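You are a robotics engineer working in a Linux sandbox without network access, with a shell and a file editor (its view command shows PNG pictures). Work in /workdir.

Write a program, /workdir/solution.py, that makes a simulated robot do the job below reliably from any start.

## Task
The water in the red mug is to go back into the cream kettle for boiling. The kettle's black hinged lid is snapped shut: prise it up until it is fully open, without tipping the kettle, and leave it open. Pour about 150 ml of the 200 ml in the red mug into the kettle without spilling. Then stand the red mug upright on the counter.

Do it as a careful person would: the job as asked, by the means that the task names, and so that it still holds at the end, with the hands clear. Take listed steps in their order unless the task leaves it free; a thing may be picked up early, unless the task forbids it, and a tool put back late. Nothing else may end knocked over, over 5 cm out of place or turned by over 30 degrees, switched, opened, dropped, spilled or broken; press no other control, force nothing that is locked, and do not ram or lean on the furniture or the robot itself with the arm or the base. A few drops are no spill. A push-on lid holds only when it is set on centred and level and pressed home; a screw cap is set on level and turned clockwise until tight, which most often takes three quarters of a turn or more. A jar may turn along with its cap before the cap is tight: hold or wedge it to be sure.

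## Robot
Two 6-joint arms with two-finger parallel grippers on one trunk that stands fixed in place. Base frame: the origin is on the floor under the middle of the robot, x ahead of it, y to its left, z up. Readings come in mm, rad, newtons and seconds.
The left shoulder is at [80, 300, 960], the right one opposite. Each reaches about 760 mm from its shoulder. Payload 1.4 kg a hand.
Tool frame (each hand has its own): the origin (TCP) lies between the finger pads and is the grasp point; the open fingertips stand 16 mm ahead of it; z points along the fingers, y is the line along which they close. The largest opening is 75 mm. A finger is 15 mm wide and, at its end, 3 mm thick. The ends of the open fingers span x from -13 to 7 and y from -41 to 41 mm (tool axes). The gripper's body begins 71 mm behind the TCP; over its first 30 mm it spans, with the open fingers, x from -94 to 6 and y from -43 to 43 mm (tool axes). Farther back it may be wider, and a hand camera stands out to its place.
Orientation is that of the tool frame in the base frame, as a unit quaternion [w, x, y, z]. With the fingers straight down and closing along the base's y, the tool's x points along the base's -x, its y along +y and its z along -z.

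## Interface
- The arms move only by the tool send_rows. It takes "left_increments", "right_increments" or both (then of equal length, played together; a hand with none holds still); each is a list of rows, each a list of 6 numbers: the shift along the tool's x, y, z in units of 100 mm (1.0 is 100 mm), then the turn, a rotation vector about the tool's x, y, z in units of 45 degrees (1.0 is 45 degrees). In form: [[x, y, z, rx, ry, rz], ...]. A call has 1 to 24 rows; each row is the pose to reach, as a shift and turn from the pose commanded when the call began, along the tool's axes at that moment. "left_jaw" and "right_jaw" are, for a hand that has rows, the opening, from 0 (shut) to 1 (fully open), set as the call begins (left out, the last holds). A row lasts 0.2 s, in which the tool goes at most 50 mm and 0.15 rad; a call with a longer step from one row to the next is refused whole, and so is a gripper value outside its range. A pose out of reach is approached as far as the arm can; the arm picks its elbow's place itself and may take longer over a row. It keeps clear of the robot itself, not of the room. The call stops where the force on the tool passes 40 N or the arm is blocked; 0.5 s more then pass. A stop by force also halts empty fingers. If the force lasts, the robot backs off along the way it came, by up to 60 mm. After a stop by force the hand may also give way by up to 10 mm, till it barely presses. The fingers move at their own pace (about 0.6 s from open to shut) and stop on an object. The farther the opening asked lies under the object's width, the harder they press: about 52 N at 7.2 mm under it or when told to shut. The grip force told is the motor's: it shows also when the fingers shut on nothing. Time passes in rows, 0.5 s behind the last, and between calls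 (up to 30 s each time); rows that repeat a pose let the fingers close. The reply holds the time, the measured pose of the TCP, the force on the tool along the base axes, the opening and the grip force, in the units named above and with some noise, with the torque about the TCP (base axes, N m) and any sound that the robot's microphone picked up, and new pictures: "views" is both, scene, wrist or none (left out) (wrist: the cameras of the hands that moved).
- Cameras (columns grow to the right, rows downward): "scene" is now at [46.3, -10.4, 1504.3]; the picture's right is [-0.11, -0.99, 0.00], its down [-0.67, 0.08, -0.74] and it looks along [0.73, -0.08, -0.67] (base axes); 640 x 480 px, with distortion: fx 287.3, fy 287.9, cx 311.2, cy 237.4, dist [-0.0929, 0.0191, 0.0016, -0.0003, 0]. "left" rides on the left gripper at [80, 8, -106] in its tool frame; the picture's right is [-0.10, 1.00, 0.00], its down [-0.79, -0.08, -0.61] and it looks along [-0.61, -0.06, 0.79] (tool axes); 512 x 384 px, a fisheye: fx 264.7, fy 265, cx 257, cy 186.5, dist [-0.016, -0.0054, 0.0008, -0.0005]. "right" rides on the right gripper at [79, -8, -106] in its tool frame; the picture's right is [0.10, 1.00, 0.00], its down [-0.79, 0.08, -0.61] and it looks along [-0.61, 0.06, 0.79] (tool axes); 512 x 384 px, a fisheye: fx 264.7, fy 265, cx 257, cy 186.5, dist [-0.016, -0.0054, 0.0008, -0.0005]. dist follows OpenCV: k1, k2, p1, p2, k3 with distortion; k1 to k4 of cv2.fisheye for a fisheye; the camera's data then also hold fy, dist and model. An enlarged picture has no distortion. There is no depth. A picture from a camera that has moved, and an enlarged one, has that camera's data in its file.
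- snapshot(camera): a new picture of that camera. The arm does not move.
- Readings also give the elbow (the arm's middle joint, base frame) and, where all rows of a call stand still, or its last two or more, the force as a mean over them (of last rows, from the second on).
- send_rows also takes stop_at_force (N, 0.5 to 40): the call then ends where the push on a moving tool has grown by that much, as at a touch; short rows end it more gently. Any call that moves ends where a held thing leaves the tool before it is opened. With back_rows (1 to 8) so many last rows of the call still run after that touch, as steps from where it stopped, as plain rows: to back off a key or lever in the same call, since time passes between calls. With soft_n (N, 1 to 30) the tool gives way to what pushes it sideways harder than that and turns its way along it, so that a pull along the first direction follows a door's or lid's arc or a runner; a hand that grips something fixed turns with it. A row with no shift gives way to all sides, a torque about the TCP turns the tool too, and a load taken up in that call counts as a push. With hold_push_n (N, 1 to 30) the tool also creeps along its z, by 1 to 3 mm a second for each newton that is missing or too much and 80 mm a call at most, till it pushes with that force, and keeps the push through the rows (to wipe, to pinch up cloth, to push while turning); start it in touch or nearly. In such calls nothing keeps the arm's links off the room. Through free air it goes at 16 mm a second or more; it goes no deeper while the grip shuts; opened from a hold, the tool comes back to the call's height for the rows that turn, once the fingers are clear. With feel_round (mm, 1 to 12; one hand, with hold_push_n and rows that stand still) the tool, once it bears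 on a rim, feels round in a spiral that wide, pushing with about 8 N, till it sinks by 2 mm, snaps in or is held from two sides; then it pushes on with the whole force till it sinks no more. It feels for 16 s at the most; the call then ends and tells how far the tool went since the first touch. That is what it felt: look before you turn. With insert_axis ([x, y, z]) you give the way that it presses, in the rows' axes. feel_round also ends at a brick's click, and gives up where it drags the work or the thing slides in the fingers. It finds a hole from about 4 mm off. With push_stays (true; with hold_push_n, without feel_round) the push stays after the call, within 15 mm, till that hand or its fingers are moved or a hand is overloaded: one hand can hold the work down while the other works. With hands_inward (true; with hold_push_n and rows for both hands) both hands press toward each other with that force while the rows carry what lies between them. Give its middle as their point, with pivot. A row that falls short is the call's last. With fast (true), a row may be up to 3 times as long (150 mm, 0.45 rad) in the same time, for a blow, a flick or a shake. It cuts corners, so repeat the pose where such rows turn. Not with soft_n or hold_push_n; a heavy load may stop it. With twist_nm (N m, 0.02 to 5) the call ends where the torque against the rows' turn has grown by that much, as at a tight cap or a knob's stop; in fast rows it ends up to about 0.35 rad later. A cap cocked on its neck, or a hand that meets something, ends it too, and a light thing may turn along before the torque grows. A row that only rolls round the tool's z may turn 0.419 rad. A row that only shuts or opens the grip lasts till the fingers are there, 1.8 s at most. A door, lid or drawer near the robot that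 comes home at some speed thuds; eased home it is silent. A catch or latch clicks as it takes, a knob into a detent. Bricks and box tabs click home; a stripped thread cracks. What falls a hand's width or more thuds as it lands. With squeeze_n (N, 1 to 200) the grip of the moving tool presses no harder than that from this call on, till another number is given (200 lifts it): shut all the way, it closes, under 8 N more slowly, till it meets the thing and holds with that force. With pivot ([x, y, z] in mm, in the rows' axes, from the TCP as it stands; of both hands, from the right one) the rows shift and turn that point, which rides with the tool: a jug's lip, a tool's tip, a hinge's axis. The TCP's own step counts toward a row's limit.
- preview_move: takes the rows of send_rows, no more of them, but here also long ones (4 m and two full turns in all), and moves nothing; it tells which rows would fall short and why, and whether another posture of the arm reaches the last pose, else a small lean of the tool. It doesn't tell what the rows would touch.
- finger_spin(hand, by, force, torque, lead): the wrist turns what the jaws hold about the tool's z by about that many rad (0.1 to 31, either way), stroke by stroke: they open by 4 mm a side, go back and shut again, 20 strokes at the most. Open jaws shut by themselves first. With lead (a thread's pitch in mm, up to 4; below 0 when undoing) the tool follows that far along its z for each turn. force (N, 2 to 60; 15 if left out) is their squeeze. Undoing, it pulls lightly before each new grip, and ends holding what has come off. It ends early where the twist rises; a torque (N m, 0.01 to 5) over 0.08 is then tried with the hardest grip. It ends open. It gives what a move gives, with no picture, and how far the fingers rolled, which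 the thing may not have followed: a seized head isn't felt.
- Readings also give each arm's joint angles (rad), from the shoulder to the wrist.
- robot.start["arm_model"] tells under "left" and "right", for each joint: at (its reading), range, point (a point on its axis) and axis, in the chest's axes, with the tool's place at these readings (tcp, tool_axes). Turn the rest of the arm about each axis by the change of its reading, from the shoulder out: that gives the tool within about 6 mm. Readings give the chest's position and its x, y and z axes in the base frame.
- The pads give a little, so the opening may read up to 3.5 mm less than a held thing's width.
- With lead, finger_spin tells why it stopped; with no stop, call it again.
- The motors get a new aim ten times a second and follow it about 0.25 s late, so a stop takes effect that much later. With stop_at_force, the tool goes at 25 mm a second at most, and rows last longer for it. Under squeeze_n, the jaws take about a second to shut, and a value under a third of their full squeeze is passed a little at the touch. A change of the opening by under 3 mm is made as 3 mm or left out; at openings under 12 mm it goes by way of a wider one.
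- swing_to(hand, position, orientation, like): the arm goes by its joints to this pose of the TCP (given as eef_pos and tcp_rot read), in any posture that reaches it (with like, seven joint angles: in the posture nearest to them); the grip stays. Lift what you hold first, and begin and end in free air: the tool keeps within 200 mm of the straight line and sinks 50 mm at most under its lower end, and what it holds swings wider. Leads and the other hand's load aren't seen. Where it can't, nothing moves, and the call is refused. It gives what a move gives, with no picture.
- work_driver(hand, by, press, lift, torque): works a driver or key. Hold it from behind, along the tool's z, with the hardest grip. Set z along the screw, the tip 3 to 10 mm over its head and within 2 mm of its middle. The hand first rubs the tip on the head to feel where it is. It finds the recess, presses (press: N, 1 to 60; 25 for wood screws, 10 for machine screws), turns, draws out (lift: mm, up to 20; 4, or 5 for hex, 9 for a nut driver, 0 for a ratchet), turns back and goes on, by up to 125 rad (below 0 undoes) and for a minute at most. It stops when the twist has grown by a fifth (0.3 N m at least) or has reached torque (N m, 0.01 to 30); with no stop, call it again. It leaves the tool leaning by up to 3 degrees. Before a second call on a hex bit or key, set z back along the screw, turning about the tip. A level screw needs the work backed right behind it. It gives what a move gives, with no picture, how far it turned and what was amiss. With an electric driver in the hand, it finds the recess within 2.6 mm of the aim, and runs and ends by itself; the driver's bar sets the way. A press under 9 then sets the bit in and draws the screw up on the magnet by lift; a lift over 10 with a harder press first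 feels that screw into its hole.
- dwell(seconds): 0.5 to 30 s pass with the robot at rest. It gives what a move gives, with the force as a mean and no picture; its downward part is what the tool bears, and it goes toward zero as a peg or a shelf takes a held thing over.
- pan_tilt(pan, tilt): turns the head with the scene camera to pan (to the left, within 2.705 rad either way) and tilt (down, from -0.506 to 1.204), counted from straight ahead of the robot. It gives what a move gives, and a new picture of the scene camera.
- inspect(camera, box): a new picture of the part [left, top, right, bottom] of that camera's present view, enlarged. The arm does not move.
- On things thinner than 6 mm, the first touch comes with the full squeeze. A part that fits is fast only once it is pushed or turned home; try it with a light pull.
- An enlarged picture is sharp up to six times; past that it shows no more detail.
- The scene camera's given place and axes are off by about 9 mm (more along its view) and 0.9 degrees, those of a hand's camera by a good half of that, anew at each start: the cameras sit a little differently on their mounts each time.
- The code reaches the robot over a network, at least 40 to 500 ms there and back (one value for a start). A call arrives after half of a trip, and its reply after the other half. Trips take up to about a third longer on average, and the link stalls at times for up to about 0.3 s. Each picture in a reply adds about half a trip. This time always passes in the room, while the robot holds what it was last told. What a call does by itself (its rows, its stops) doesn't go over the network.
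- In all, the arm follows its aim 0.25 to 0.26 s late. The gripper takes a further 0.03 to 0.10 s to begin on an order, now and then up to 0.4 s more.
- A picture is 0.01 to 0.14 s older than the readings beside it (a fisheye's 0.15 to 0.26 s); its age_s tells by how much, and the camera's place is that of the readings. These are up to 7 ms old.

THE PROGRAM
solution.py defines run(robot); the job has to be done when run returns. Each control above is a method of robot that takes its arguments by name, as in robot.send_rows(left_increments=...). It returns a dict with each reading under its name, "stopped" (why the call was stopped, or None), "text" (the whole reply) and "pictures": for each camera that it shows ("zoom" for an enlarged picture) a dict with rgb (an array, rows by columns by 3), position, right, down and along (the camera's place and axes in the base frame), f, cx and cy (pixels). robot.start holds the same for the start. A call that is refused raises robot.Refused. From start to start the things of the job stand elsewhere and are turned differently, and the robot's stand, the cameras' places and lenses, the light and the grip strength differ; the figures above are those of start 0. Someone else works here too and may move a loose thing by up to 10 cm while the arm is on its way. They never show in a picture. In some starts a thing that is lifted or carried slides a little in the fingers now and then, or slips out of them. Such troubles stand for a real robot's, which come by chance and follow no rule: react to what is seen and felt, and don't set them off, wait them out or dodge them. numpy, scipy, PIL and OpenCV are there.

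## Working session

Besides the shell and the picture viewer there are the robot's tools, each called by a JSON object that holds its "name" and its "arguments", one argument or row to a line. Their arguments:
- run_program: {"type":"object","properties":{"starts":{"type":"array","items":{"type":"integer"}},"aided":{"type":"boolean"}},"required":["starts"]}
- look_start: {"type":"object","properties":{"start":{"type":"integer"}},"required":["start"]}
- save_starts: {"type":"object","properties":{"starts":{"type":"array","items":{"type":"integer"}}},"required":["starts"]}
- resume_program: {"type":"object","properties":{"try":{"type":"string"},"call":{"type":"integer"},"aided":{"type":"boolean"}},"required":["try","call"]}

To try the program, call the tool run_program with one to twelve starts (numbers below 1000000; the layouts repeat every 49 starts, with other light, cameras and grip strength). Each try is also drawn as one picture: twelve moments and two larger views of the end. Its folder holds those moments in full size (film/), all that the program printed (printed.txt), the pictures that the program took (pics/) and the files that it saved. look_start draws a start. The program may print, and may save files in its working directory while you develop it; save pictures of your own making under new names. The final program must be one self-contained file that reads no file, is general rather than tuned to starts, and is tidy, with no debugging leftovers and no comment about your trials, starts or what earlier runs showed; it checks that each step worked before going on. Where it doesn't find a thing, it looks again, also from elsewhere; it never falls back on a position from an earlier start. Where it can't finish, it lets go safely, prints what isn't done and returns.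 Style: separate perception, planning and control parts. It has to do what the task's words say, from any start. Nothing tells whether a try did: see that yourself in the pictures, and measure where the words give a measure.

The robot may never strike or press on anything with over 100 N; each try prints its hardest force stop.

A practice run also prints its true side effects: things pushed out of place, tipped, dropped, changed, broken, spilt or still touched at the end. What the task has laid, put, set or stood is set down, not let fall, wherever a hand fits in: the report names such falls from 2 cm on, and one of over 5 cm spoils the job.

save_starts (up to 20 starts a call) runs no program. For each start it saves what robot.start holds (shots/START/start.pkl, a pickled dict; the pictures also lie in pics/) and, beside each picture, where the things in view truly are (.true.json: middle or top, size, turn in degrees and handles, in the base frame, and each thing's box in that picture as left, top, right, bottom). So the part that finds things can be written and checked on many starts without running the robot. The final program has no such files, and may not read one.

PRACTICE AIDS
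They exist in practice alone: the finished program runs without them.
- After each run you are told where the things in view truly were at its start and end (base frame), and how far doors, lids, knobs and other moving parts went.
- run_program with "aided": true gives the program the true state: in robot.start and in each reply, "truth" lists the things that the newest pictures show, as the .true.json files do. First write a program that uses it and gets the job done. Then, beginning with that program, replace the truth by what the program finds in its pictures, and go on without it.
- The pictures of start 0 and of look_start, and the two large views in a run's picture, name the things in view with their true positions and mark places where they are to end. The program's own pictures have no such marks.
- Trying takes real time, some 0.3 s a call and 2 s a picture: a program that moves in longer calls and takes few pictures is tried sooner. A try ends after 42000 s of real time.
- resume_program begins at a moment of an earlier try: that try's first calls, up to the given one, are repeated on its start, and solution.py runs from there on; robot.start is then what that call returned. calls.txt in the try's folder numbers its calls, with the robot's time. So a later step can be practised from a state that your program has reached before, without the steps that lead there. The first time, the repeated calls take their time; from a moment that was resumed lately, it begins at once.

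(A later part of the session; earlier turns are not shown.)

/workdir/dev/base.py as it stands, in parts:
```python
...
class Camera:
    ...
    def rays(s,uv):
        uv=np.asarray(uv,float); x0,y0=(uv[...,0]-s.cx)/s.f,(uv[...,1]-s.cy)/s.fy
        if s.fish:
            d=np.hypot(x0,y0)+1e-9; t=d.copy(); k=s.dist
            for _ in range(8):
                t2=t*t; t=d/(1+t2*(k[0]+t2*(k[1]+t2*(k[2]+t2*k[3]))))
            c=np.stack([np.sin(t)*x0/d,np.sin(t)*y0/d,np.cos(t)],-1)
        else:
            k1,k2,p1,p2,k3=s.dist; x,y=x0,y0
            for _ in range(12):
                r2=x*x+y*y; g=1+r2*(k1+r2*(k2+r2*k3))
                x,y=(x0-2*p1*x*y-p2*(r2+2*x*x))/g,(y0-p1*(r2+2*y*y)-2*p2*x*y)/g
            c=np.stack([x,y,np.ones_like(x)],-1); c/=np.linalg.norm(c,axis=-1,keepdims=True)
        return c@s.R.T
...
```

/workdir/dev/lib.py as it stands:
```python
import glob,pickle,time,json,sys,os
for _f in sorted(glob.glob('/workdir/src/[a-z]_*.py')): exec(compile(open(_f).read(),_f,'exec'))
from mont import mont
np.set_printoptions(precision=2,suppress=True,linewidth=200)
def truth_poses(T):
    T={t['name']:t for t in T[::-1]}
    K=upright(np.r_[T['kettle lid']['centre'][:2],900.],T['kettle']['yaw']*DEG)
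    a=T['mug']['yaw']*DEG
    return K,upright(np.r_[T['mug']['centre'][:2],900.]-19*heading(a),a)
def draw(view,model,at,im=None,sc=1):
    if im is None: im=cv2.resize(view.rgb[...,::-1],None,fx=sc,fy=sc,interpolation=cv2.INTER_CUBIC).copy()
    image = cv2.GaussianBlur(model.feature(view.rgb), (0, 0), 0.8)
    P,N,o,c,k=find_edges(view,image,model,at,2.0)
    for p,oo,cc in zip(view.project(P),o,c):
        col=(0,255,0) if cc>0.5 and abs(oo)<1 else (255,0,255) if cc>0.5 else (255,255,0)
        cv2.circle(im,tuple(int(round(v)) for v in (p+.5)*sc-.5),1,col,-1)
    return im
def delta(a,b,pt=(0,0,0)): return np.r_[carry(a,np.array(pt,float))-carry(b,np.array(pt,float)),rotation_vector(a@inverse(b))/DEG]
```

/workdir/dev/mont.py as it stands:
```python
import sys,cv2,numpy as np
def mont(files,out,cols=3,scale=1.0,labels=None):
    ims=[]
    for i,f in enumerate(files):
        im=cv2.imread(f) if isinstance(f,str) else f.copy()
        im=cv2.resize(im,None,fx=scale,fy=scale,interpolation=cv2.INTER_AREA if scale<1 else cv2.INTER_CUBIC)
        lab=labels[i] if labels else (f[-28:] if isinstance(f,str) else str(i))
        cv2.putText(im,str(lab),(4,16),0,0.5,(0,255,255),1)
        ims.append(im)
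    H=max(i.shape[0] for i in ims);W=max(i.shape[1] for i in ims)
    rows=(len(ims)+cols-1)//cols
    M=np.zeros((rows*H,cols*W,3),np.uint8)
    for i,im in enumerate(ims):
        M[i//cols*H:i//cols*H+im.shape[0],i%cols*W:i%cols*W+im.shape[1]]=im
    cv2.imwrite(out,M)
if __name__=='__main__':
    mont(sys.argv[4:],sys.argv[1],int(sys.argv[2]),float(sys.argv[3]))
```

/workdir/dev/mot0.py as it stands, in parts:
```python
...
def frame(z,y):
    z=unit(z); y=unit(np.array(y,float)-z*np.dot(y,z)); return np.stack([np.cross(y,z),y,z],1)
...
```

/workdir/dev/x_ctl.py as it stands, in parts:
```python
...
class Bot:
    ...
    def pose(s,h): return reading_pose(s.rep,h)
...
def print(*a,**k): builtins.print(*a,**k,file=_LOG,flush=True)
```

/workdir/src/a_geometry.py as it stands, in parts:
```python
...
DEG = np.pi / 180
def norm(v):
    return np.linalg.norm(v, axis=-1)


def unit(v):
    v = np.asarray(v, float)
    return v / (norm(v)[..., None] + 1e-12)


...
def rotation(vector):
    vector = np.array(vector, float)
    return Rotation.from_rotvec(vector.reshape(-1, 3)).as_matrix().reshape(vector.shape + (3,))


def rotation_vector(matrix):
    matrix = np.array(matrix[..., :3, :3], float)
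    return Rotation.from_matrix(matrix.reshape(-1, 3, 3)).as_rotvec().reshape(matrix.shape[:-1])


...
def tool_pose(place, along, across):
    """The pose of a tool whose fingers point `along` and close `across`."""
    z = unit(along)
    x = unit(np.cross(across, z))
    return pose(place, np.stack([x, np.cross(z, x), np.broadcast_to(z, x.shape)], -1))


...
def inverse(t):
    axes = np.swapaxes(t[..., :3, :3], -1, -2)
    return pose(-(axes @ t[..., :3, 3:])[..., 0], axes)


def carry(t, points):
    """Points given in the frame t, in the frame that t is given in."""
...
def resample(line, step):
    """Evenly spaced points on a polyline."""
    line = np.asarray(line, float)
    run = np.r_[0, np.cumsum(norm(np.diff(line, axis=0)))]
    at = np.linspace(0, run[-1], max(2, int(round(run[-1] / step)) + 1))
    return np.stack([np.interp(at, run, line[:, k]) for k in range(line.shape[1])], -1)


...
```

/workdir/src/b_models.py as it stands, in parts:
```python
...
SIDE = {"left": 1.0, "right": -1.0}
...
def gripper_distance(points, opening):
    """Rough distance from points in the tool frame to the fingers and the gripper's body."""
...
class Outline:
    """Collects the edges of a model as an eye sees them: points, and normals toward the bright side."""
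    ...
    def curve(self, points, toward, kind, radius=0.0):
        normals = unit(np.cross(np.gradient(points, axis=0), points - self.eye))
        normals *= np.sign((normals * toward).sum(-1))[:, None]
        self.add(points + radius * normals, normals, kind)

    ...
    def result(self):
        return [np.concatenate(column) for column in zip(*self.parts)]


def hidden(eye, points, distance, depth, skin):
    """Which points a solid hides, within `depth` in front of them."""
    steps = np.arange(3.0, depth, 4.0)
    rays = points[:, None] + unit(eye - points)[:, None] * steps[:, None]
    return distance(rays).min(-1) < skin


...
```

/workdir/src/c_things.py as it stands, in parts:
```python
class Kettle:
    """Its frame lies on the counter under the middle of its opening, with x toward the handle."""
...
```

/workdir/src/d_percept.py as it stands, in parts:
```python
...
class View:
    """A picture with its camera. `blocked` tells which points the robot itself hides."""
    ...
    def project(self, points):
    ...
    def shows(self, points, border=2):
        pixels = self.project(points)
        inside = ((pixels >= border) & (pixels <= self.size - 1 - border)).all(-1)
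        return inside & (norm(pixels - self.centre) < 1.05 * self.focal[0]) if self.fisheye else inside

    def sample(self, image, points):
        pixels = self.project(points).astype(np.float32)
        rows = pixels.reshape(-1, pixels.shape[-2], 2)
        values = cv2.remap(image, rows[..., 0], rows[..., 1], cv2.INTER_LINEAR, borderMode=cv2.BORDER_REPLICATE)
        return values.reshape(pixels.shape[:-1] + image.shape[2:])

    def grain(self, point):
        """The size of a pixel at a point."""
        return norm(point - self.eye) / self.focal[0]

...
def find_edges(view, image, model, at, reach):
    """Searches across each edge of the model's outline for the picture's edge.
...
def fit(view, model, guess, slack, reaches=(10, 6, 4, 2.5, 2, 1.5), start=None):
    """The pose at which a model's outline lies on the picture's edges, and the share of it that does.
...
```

View /workdir/out/a.png

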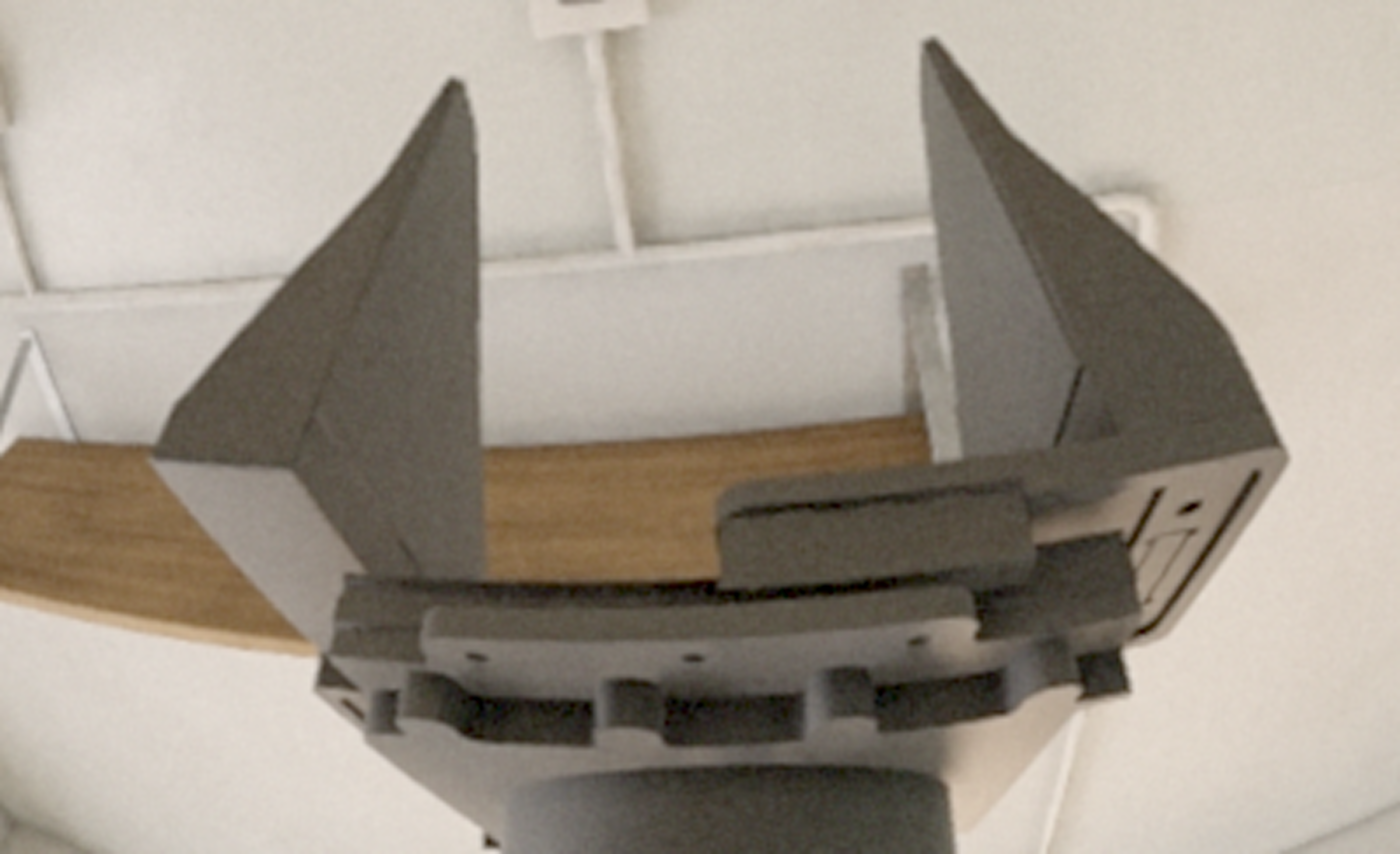

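```bash
cd /workdir; cat > dev/t6.py <<'E'
from lib import *
from scipy.optimize import least_squares
def rp(rep,side):
    w,x,y,z=rep[side+'_tcp_rot']; return pose(rep[side+'_eef_pos'],Rotation.from_quat([x,y,z,w]).as_matrix())
for side in SIDE:
    A=[]
    for s in range(49):
        S=pickle.load(open(f'shots/{s}/start.pkl','rb')); v=View(S['pictures'][side],inverse(rp(S,side)))
        A.append(np.r_[v.eye,rotation_vector(v.pose)/DEG,v.focal,v.centre,S[side+'_width']])
    print(side,np.mean(A,0),'\n',np.std(A,0))
L=pickle.load(open(f'runs/012_start45/log.pkl','rb')); e=L[0]; v=View(e['pic'],inverse(e['read']))
def back(px,axis,val):
    px=(np.array(px,float)+.5)/3.5-.5+(60,140)
    f=lambda u: np.insert(u,axis,val)
    return f(least_squares(lambda u:v.project(f(u))-px,[0,-20]).x)
for n,px in [('tipL',(462,80)),('c',(475,125)),('slant',(480,350)),('slant',(485,575)),('straight',(400,210)),('straight',(315,420)),('straight',(297,462))]: print(n,back(px,1,-37.5))
for n,px in [('tipR',(922,42)),('c',(922,90)),('slant',(940,290)),('slant',(960,455)),('straight',(1000,195)),('straight',(1082,365))]: print(n,back(px,1,37.5))
for px in [(450,78),(385,178),(280,285),(172,408),(152,460),(935,38),(1012,135),(1215,310),(1287,455)]: print(back(px,0,5))
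E
dev/r t6
```

```text
left [  79.45    7.88 -105.66  -28.41  -31.36   91.78  264.7   265.    257.    186.5    75.  ] 
 [0.33 0.28 0.2  0.08 0.06 0.06 0.   0.   0.   0.   0.08]
right [  79.53   -7.68 -106.75  -30.57  -27.69   81.09  264.7   265.    257.    186.5    75.  ] 
 [0.61 0.65 0.15 0.07 0.06 0.08 0.   0.   0.   0.   0.08]
tipL [  4.73 -37.5   18.89]
c [ -4.51 -37.5   19.16]
slant [-28.57 -37.5   -9.82]
slant [-48.02 -37.5  -40.81]
straight [  8.48 -37.5  -18.12]
straight [ 11.21 -37.5  -54.25]
straight [ 12.04 -37.5  -60.13]
tipR [ 3.26 37.5  21.2 ]
c [-5.01 37.5  19.58]
slant [-28.8   37.5   -3.26]
slant [-41.23  37.5  -27.47]
straight [  9.12  37.5  -24.66]
straight [ 13.66  37.5  -55.  ]
[  5.   -39.66  19.48]
[  5.   -44.02  -6.33]
[  5.   -53.72 -27.62]
[  5.   -62.33 -48.52]
[  5.   -62.07 -56.37]
[ 5.   39.18 19.29]
[ 5.   44.29 -7.68]
[  5.    60.06 -43.32]
[  5.    60.52 -64.15]
```

```bash
cd /workdir; cat > dev/fingers.py <<'E'
from lib import *
def rp(rep,side):
    w,x,y,z=rep[side+'_tcp_rot']; return pose(rep[side+'_eef_pos'],Rotation.from_quat([x,y,z,w]).as_matrix())
class Fingers:
    MIDDLE=np.array([0,0,0.]); CONTRAST={'dark':0.3}
    SL=np.array([(-6,16),(-14,7),(-22,-2),(-30,-11),(-38,-22),(-44,-33)],float)   # x,z on inner face
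    OUT=np.array([(2.5,16),(4,6),(6.5,-6),(11.5,-17),(16.5,-28),(22.5,-42)],float)  # thickness,z
    TIP=np.array([19.])
    def __init__(s,w): s.w=w
    feature=staticmethod(Kettle.feature)
    def outline(s,eye):
        L=Outline(eye)
        for g in (1,-1):
            p=np.insert(resample(s.SL,4),1,g*s.w/2,axis=1); L.curve(p,-g*Y,'dark')
            o=resample(s.OUT,4); p=np.c_[np.interp(o[:,1],[-55,18],[11,4.5]),g*(s.w/2+o[:,0]),o[:,1]]; L.curve(p,g*Y,'dark')
            p=np.array([(4,g*(s.w/2+t),s.TIP[0]) for t in (0.4,0.9,1.4)]); L.curve(p,Z,'dark')
        return L.result()
V=[]
for s in range(49):
    S=pickle.load(open(f'shots/{s}/start.pkl','rb'))
    for side in SIDE: V.append((s,side,View(S['pictures'][side],inverse(rp(S,side)))))
from scipy.optimize import least_squares
F=Fingers(75.)
def setp(p): F.SL=np.c_[p[:6],Fingers.SL[:,1]]; F.OUT=np.c_[p[6:12],Fingers.OUT[:,1]]; F.TIP=p[12:]
p=np.r_[Fingers.SL[:,0],Fingers.OUT[:,0],Fingers.TIP]
for it in range(5):
    setp(p); R=[];D=[]
    for s,side,v in V:
        at,sc=fit(v,F,np.eye(4),(5,5,5,.01,.01,.01),(10,6,4,2.5,1.5,1))
        R.append(np.r_[delta(at,np.eye(4)),sc]); 
        if sc>0.6:
            image = cv2.GaussianBlur(F.feature(v.rgb), (0, 0), 0.8)
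            P,N,o,c,k=find_edges(v,image,F,at,1.5); D.append((at,v.eye,P,N,o,c))
    R=np.array(R); g=R[:,6]>0.6
    print(g.sum(),'mean L',R[0::2][g[0::2]].mean(0),'R',R[1::2][g[1::2]].mean(0),'sd',R[g].std(0))
    # refit shape against the mean pose
    m=R[g].mean(0); M=pose(m[:3],rotation(m[3:6]*DEG))
    def res(p):
        setp(p); out=[]
        for at,eye,P,N,o,c in D[::2]+D[1::6]:
            a=at@inverse(M); Q=P+N*o[:,None]; Q=carry(inverse(a),Q); e=carry(inverse(a),eye)
            ray=Q-e; n=len(Q)//2; sg=np.sign(Q[:,1]); isl=np.abs(np.abs(carry(inverse(at),P)[:,1])-37.5)<1e-3; tip=np.abs(carry(inverse(at),P)[:,2]-pold[12])<1e-3
            I=e+ray*((sg*37.5-e[1])/ray[:,1])[:,None]
            r1=(I[:,0]-np.interp(I[:,2],F.SL[::-1,1],F.SL[::-1,0]))*0.25
            x0=np.interp(Q[:,2],[-55,18],[11,4.5]); O=e+ray*((np.where(tip,4,x0)-e[0])/ray[:,0])[:,None]
            r2=np.abs(O[:,1])-37.5-np.interp(O[:,2],F.OUT[::-1,1],F.OUT[::-1,0])
            out.append(c*np.where(tip,(O[:,2]-p[12])*.6,np.where(isl,r1,r2)))
        return np.concatenate(out)
    pold=p.copy(); r=least_squares(res,p,loss='cauchy',f_scale=0.3); p=r.x; print(p,np.median(np.abs(r.fun)))
setp(p)
print(np.sort(R[:,6])); 
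for s in (3,6,12,17,29,41,45): print(s,R[2*s])
ims=[]
for i in (12,13,40,41):
    s,side,v=V[i]; at,sc=fit(v,F,np.eye(4),(5,5,5,.01,.01,.01),(10,6,4,2.5,1.5,1)); ims.append(draw(v,F,at,sc=2)[260:680,120:920])
mont(ims,'out/a.png',2,1)
E
time dev/r fingers
```

```text
4 mean L [ 1.77  1.64 -0.84 -0.14 -0.1   0.03  0.64] R [ 2.96  2.5  -5.41 -0.19 -0.13  0.1   0.6 ] sd [2.8  3.18 3.85 0.06 0.02 0.1  0.03]
[-11.01 -20.07 -26.13 -32.01 -39.64 -46.15   2.27   3.51   8.21  11.14  17.22  22.24  20.83] 0.3502293767667207
2 mean L [ 1.43  3.44 -7.61  0.09 -0.14 -0.11  0.63] R [nan nan nan nan nan nan nan] sd [2.14 2.6  1.23 0.   0.05 0.07 0.  ]
[-18.8  -27.98 -32.99 -39.11 -47.13 -54.4   14.12   0.29   8.17  10.73   8.94  19.59  15.49] 0.6947428947160734
0 mean L [nan nan nan nan nan nan nan] R [nan nan nan nan nan nan nan] sd [nan nan nan nan nan nan nan]/workdir/dev/fingers.py:35: RuntimeWarning: Mean of empty slice.
  print(g.sum(),'mean L',R[0::2][g[0::2]].mean(0),'R',R[1::2][g[1::2]].mean(0),'sd',R[g].std(0))
numpy/_core/_methods.py:136: RuntimeWarning: invalid value encountered in divide
  ret = um.true_divide(
numpy/_core/_methods.py:222: RuntimeWarning: Degrees of freedom <= 0 for slice
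  ret = _var(a, axis=axis, dtype=dtype, out=out, ddof=ddof,
numpy/_core/_methods.py:180: RuntimeWarning: invalid value encountered in divide
  arrmean = um.true_divide(arrmean, div, out=arrmean,
numpy/_core/_methods.py:211: RuntimeWarning: invalid value encountered in divide
  ret = um.true_divide(
/workdir/dev/fingers.py:37: RuntimeWarning: Mean of empty slice.
  m=R[g].mean(0); M=pose(m[:3],rotation(m[3:6]*DEG))
Traceback (most recent call last):
  File "/workdir/dev/fingers.py", line 49, in <module>
    pold=p.copy(); r=least_squares(res,p,loss='cauchy',f_scale=0.3); p=r.x; print(p,np.median(np.abs(r.fun)))
                     ~~~~~~~~~~~~~^^^^^^^^^^^^^^^^^^^^^^^^^^^^^^^^^
  File "/workdir/dev/fingers.py", line 48, in res
    return np.concatenate(out)
           ~~~~~~~~~~~~~~^^^^^
ValueError: need at least one array to concatenate

real	0m3.581s
user	0m3.664s
sys	0m0.100s
```

```bash
cd /workdir; cat > dev/t6.py <<'E'
src=open('dev/fingers.py').read().split('from scipy.optimize')[0]; exec(src)
F=Fingers(75.); ims=[]
for i in (0,1,12,13,40,41):
    s,side,v=V[i]; at,sc=fit(v,F,np.eye(4),(5,5,5,.01,.01,.01),(10,6,4,2.5,1.5,1)); print(sc,delta(at,np.eye(4))); ims.append(draw(v,F,at,sc=2)[260:680,120:920])
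mont(ims,'out/a.png',2,.8)
E
dev/r t6
```

```text
0.578006887877429 [ 0.01  1.52 -2.84 -0.18 -0.04  0.12]
0.5697814623514811 [-2.89  1.85 -9.98 -0.14 -0.02  0.08]
0.5356799915984826 [-5.43  0.79  1.4  -0.33 -0.08  0.2 ]
0.5710717527954667 [-0.97 -0.48 -5.75 -0.37  0.01  0.27]
0.5677139825291104 [ 4.57 -1.08 -4.67 -0.02 -0.03 -0.03]
0.4684437932791534 [-1.65  4.01 -4.54 -0.15  0.02  0.08]
```

View /workdir/out/a.png

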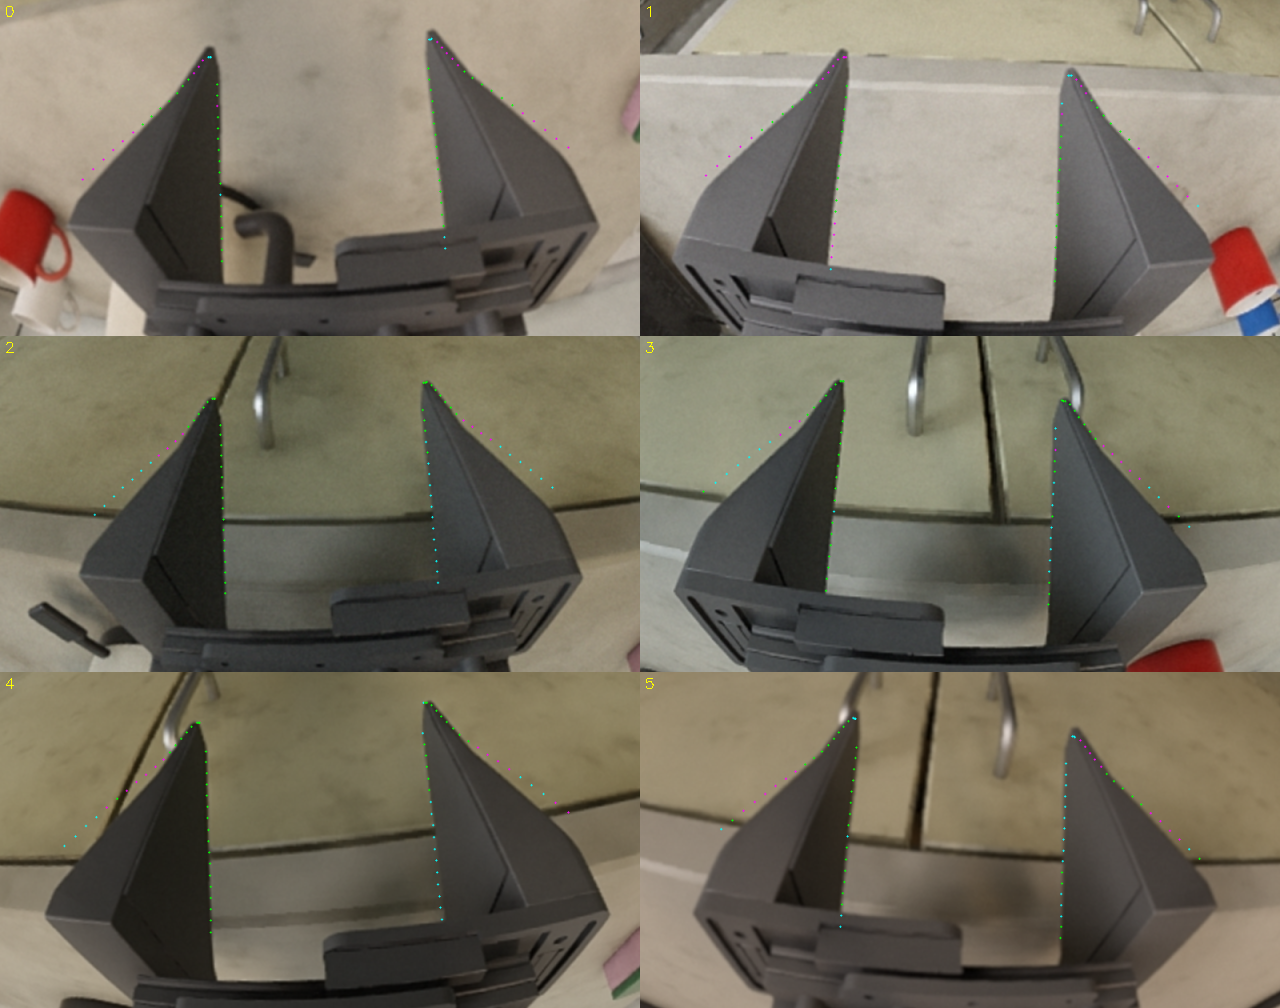

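```bash
cd /workdir; python3 - <<'E'
s=open('dev/fingers.py').read()
s=s.replace("CONTRAST={'dark':0.3}","CONTRAST={'dark':0.15}")
s=s.replace("[(2.5,16),(4,6),(6.5,-6),(11.5,-17),(16.5,-28),(22.5,-42)]","[(2.5,16),(4,4),(5.2,-9),(9,-21),(13,-33),(17,-45)]")
s=s.replace("[(-6,16),(-14,7),(-22,-2),(-30,-11),(-38,-22),(-44,-33)]","[(-8,16),(-15,7),(-22,-2),(-29,-11),(-35,-19),(-41,-27)]")
s=s.replace("g=R[:,6]>0.6","g=R[:,6]>np.median(R[:,6])*.85").replace("if sc>0.6:","if sc>0.55:")
s=s.replace("r=least_squares(res,p,loss='cauchy',f_scale=0.3); p=r.x;","r=least_squares(lambda p:np.r_[res(p),0.3*(p-pold)],p,loss='cauchy',f_scale=0.3); p=r.x;")
s=s.replace("I=e+ray*((sg*37.5-e[1])/ray[:,1])[:,None]\n            r1=(I[:,0]-np.interp(I[:,2],F.SL[::-1,1],F.SL[::-1,0]))*0.25","I=e+ray*((sg*37.5-e[1])/ray[:,1])[:,None]\n            r1=(I[:,0]-ext(I[:,2],F.SL[::-1,1],F.SL[::-1,0]))*0.25")
s=s.replace("-np.interp(O[:,2],F.OUT[::-1,1]","-ext(O[:,2],F.OUT[::-1,1]")
s=s.replace("F=Fingers(75.)","F=Fingers(75.)\nfrom scipy.interpolate import interp1d\ndef ext(x,a,b): return np.interp(x,np.r_[a[0]-50*(a[1]-a[0]),a,a[-1]+50*(a[-1]-a[-2])],np.r_[b[0]-50*(b[1]-b[0]),b,b[-1]+50*(b[-1]-b[-2])])")
s=s.replace("range(5)","range(8)")
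open('dev/fingers.py','w').write(s)
E
time dev/r fingers
```

```text
98 mean L [ 2.68  0.6  -2.91  0.29  0.43 -0.01  0.92] R [ 1.73 -0.   -4.19 -0.07  0.39 -0.02  0.96] sd [4.29 3.35 4.75 0.29 0.22 0.17 0.04]
[ -4.05 -11.28 -18.66 -24.55 -30.06 -34.95   3.89   5.17   6.34   9.44  13.67  17.61  19.31] 0.26467374318647857
98 mean L [ 0.77  0.42  0.34  0.27  0.22 -0.11  0.91] R [-0.22  0.08 -0.99  0.01  0.11  0.01  0.93] sd [4.4  3.42 4.81 0.27 0.2  0.15 0.03]
[ -2.98 -11.26 -18.64 -24.4  -30.43 -34.67   4.14   5.39   6.48   9.82  13.97  17.76  19.06] 0.2649994480696982
98 mean L [ 0.55  0.42  0.33  0.28  0.23 -0.08  0.91] R [-0.4   0.11 -1.01  0.03  0.17  0.03  0.93] sd [4.42 3.42 4.86 0.27 0.23 0.16 0.03]
[ -2.57 -11.32 -18.63 -24.42 -30.47 -34.59   4.22   5.44   6.47   9.99  14.    17.81  18.93] 0.2561449107008991
98 mean L [ 0.5   0.41  0.33  0.28  0.25 -0.08  0.91] R [-0.43  0.12 -1.    0.03  0.22  0.05  0.94] sd [4.42 3.42 4.87 0.27 0.22 0.16 0.03]
[ -2.31 -11.36 -18.63 -24.43 -30.47 -34.59   4.24   5.46   6.47  10.03  14.01  17.82  18.9 ] 0.2599959905161784
98 mean L [ 0.47  0.41  0.36  0.28  0.25 -0.07  0.91] R [-0.44  0.12 -1.    0.04  0.22  0.05  0.94] sd [4.42 3.43 4.88 0.27 0.22 0.16 0.03]
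[ -2.2  -11.44 -18.51 -24.6  -30.33 -34.62   4.24   5.47   6.48  10.02  14.01  17.81  18.89] 0.26129776154969875
98 mean L [ 0.47  0.41  0.35  0.28  0.25 -0.08  0.91] R [-0.44  0.12 -1.    0.04  0.22  0.06  0.94] sd [4.42 3.43 4.88 0.27 0.22 0.16 0.03]
[ -2.14 -11.47 -18.52 -24.61 -30.34 -34.62   4.24   5.46   6.48  10.03  14.01  17.81  18.89] 0.261117107254468
98 mean L [ 0.48  0.41  0.35  0.28  0.25 -0.08  0.91] R [-0.44  0.13 -1.    0.04  0.22  0.06  0.94] sd [4.42 3.43 4.88 0.27 0.22 0.16 0.03]
[ -2.09 -11.49 -18.51 -24.62 -30.33 -34.61   4.24   5.46   6.48  10.03  14.01  17.81  18.89] 0.2614570533795515
98 mean L [ 0.47  0.41  0.35  0.28  0.25 -0.08  0.91] R [-0.44  0.12 -1.    0.04  0.22  0.06  0.94] sd [4.42 3.43 4.88 0.27 0.22 0.16 0.03]
[ -2.09 -11.49 -18.52 -24.59 -30.34 -34.61   4.24   5.47   6.47  10.03  14.01  17.81  18.89] 0.262119427326331
[0.84 0.84 0.85 0.86 0.86 0.87 0.87 0.87 0.88 0.88 0.88 0.88 0.88 0.89 0.89 0.89 0.89 0.89 0.9  0.9  0.9  0.9  0.9  0.9  0.9  0.9  0.9  0.91 0.91 0.91 0.91 0.91 0.91 0.91 0.91 0.91 0.91 0.91 0.92
 0.92 0.92 0.92 0.92 0.92 0.92 0.92 0.92 0.92 0.92 0.92 0.93 0.93 0.93 0.93 0.93 0.93 0.93 0.93 0.93 0.93 0.93 0.93 0.93 0.94 0.94 0.94 0.94 0.94 0.94 0.94 0.94 0.95 0.95 0.95 0.95 0.95 0.95 0.95
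 0.95 0.95 0.95 0.96 0.96 0.96 0.96 0.96 0.96 0.97 0.97 0.97 0.97 0.97 0.97 0.97 0.97 0.97 0.97 0.98]
3 [-1.36  2.31  2.54  0.4   0.32 -0.19  0.9 ]
6 [-7.85  0.69  4.76  0.1   0.08  0.14  0.91]
12 [ 6.81  0.8  -6.31 -0.04  0.59  0.17  0.89]
17 [ 2.8  -5.09 -7.15  0.69  0.21 -0.32  0.93]
29 [-4.81  1.45  7.39 -0.11  0.31 -0.11  0.94]
41 [ 4.71 -1.33  2.86  0.82  0.37 -0.37  0.96]
45 [-2.74 -0.28  5.51  0.29 -0.03 -0.05  0.89]
real	0m20.080s
user	0m27.100s
sys	0m0.141s
```

View /workdir/out/a.png

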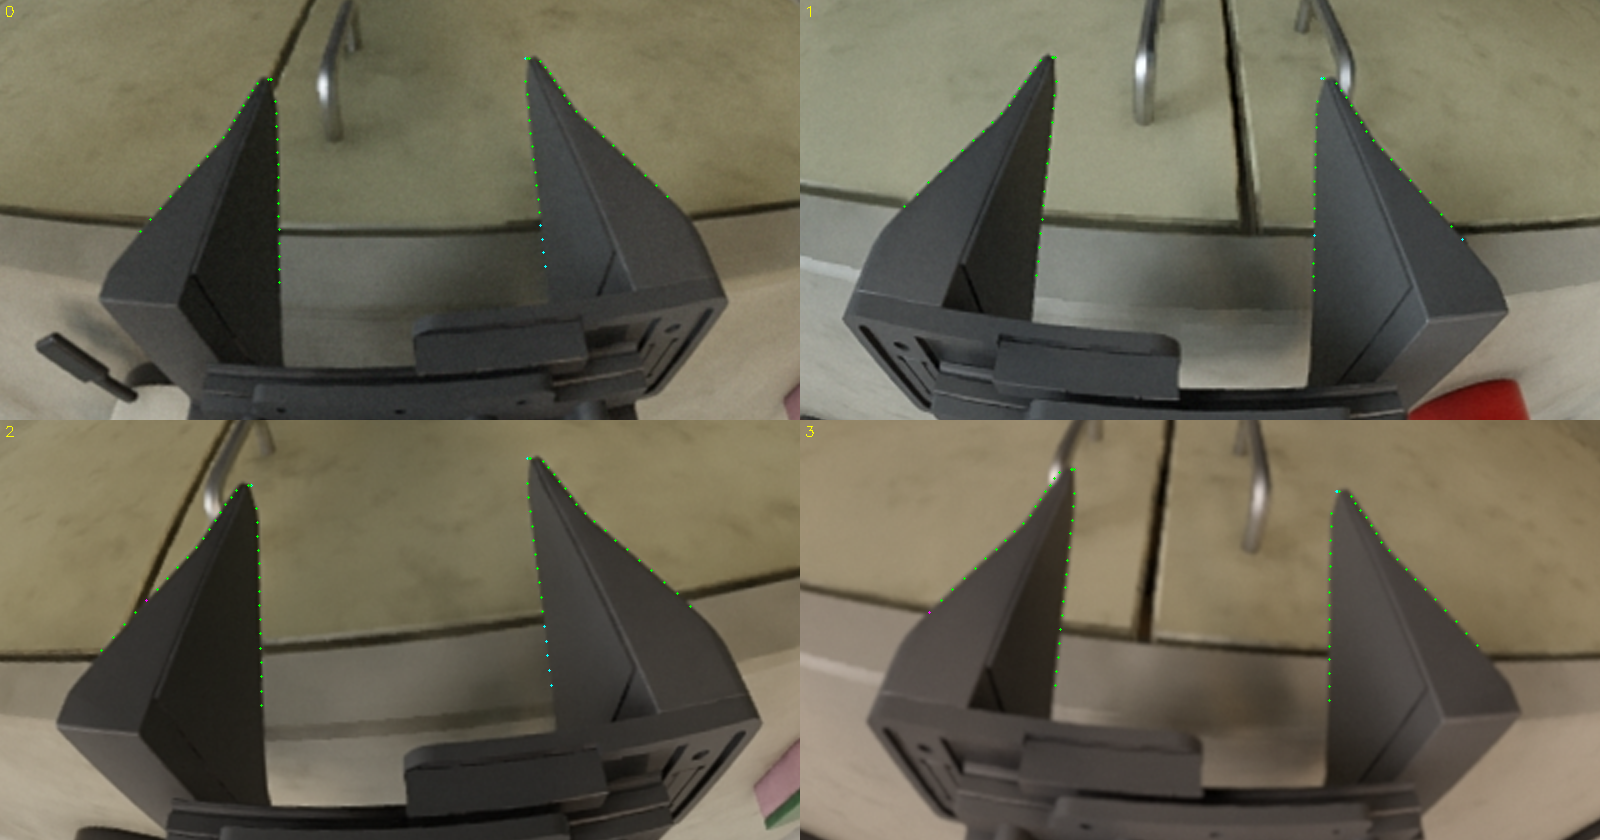

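```bash
cd /workdir; cat >> src/c_things.py <<'E'


class Fingers:
    """The edges of the open fingers as the hand's own camera sees them, in the tool frame."""
    SLANT = np.array([(-4.0, 15), (-11.5, 7), (-18.5, -2), (-24.6, -11), (-30.3, -19), (-34.6, -27)])  # x, z
    BACK = np.array([(4.2, 16), (5.5, 4), (6.5, -9), (10.0, -21), (14.0, -33), (17.8, -45)])  # thickness, z
    TIP = 18.9
    MIDDLE = np.zeros(3)
    CONTRAST = {"dark": 0.15}
    feature = staticmethod(Kettle.feature)

    def __init__(self, opening):
        self.opening = opening

    def outline(self, eye):
        lines, half = Outline(eye), self.opening / 2
        thickness, z = resample(self.BACK, 4).T
        for sign in (1, -1):
            lines.curve(np.insert(resample(self.SLANT, 4), 1, sign * half, axis=1), -sign * Y, "dark")
            lines.curve(np.c_[np.interp(z, [-55, 18], [11, 4.5]), sign * (half + thickness), z], sign * Y, "dark")
            lines.curve(np.array([(4, sign * (half + y), self.TIP) for y in (0.9, 1.4, 1.9)]), Z, "dark")
        return lines.result()
E
cat >> src/d_percept.py <<'E'


def edge_agreement(view, image, model, at, shifts, step):
    """How well the model's outline lies on edges of the picture, for each of some shifts of the model."""
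    points, normals, kinds = model.outline(carry(inverse(at), view.eye))
    points, normals = carry(at, points), normals @ at[:3, :3].T
    contrast = np.array([model.CONTRAST[kind] for kind in kinds])
    blurred = cv2.GaussianBlur(image, (0, 0), max(0.6, 0.5 * step / view.grain(points.mean(0))))
    points = points + shifts[:, None]
    rise = view.sample(blurred, points + 0.7 * step * normals) - view.sample(blurred, points - 0.7 * step * normals)
    seen = view.shows(points)
    return (np.tanh(rise / contrast / 1.5) * seen).sum(-1) / (seen.sum(-1) + 0.25 * seen.shape[-1])


def best_apart(scores, places, spacing, count):
    """The indices of the highest scores whose places lie some way apart."""
    scores, chosen = scores.copy(), []
    while len(chosen) < count and np.isfinite(scores).any():
        chosen.append(int(np.argmax(scores)))
        scores[norm(places - places[chosen[-1]]) < spacing] = -np.inf
    return chosen


def search(view, model, guess, slack, span):
    """As fit, for a model that may lie up to `span` from the guess."""
    along = unit(carry(guess, model.MIDDLE) - view.eye)
    axes = tool_pose((0, 0, 0), along, view.pose[:3, 0])[:3, :3]
    across = np.arange(-span, span + 1, 4.0)
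    shifts = np.stack(np.meshgrid(across, across, np.linspace(-0.6, 0.6, 5) * span), -1).reshape(-1, 3)
    scores = edge_agreement(view, model.feature(view.rgb), model, guess, shifts @ axes.T, 4.0)
    starts = [guess] + [pose(axes @ shifts[k]) @ guess for k in best_apart(scores, shifts[:, :2], 10, 3)]
    return max((fit(view, model, guess, slack, (10, 8, 6, 4, 2.5, 2, 1.5), start) for start in starts), key=lambda r: r[1])
E
cat > dev/t6.py <<'E'
from lib import *
for s in (3,6,12,29,41,45):
    L=pickle.load(open(f'runs/012_start{s}/log.pkl','rb'))
    for e in L[:2]:
        at,sc0=fit(View(e['pic'],inverse(e['read'])),Fingers(e['width']),np.eye(4),(5,5,5,.01,.01,.01),(10,6,4,2.5,1.5,1))
        T=e['read']; w=e['width']
        v=View(e['pic'],T@inverse(at)@inverse(T),lambda eye,P: hidden(carry(inverse(T),eye),carry(inverse(T),P),lambda p:gripper_distance(p,w),400,3))
        t=time.time(); F,sc=search(v,Kettle(),e['W'],(25,25,25,.06,.06,.06),56)
        off=inverse(T)@e['W']@inverse(F)@T
        print(s,round(sc0,2),delta(at,np.eye(4)),round(sc,2),delta(off,np.eye(4)),round(time.time()-t,2))
E
dev/r t6
```

```text
3 0.99 [-0.95  1.74  2.02  0.36  0.21 -0.23] 0.73 [  2.19  -0.72 -17.23   1.16  -1.62  -1.72] 0.63
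3 1.0 [-0.91  1.73  1.66  0.36  0.11 -0.28] 0.7 [  0.89  -2.   -14.6    0.64  -1.7   -1.97] 0.55
6 0.95 [-7.07  0.22  3.64  0.13 -0.18 -0.02] 0.77 [25.41  3.07  4.22  1.14  3.85 -3.99] 0.54
6 0.98 [-6.95  0.54  3.49  0.07 -0.13 -0.19] 0.69 [24.81  5.13  6.37  1.59  4.13 -3.45] 0.53
12 0.85 [ 7.85  0.82 -6.74 -0.08  0.59  0.16] 0.67 [-14.06  -8.31 -24.38  -0.18  -4.76   3.37] 0.59
12 0.81 [ 7.48  0.99 -6.8  -0.08  0.45  0.19] 0.71 [-15.15  -8.23 -24.1   -0.26  -5.18   3.43] 0.52
29 0.93 [-4.44  1.18  6.82 -0.04  0.36  0.1 ] 0.61 [  2.1   -5.61 -19.69  -0.25  -2.07  -2.45] 0.53
29 0.96 [-4.32  0.94  6.8  -0.08  0.31  0.06] 0.64 [  2.19  -0.68 -16.23   1.03  -2.19  -2.59] 0.56
41 0.91 [ 5.11 -1.67  2.76  0.75  0.4  -0.38] 0.61 [ -2.07  -7.   -17.38  -3.58  -1.56   1.69] 0.63
41 0.94 [ 5.38 -1.5   2.57  0.76  0.34 -0.39] 0.58 [ -1.79  -2.35 -13.23  -1.56  -1.94   1.66] 0.59
45 1.0 [-2.15 -0.34  4.64  0.26 -0.   -0.09] 0.72 [  4.74  -3.26 -15.58  -0.79  -0.43   2.29] 0.56
45 1.0 [-2.47 -0.36  4.34  0.2  -0.13 -0.11] 0.73 [  2.86  -0.47 -11.39   0.28  -0.43   2.61] 0.56
```

```bash
cd /workdir; cat > dev/t7.py <<'E'
from lib import *
ims=[]
for s,i in ((45,1),(3,1)):
    e=pickle.load(open(f'runs/012_start{s}/log.pkl','rb'))[i]
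    T=e['read']; w=e['width']
    v=View(e['pic'])
    F,sc=search(v,Kettle(),e['W'],(25,25,25,.06,.06,.06),56)
    v.rgb=(255*(v.rgb/255.)**0.7).astype(np.uint8)
    im=draw(v,Kettle(),F,sc=4)[160:680,160:1660][::-1,::-1]; ims.append(im)
mont(ims,'out/a.png',1,1)
E
dev/r t7
```

```text
(no output)
```

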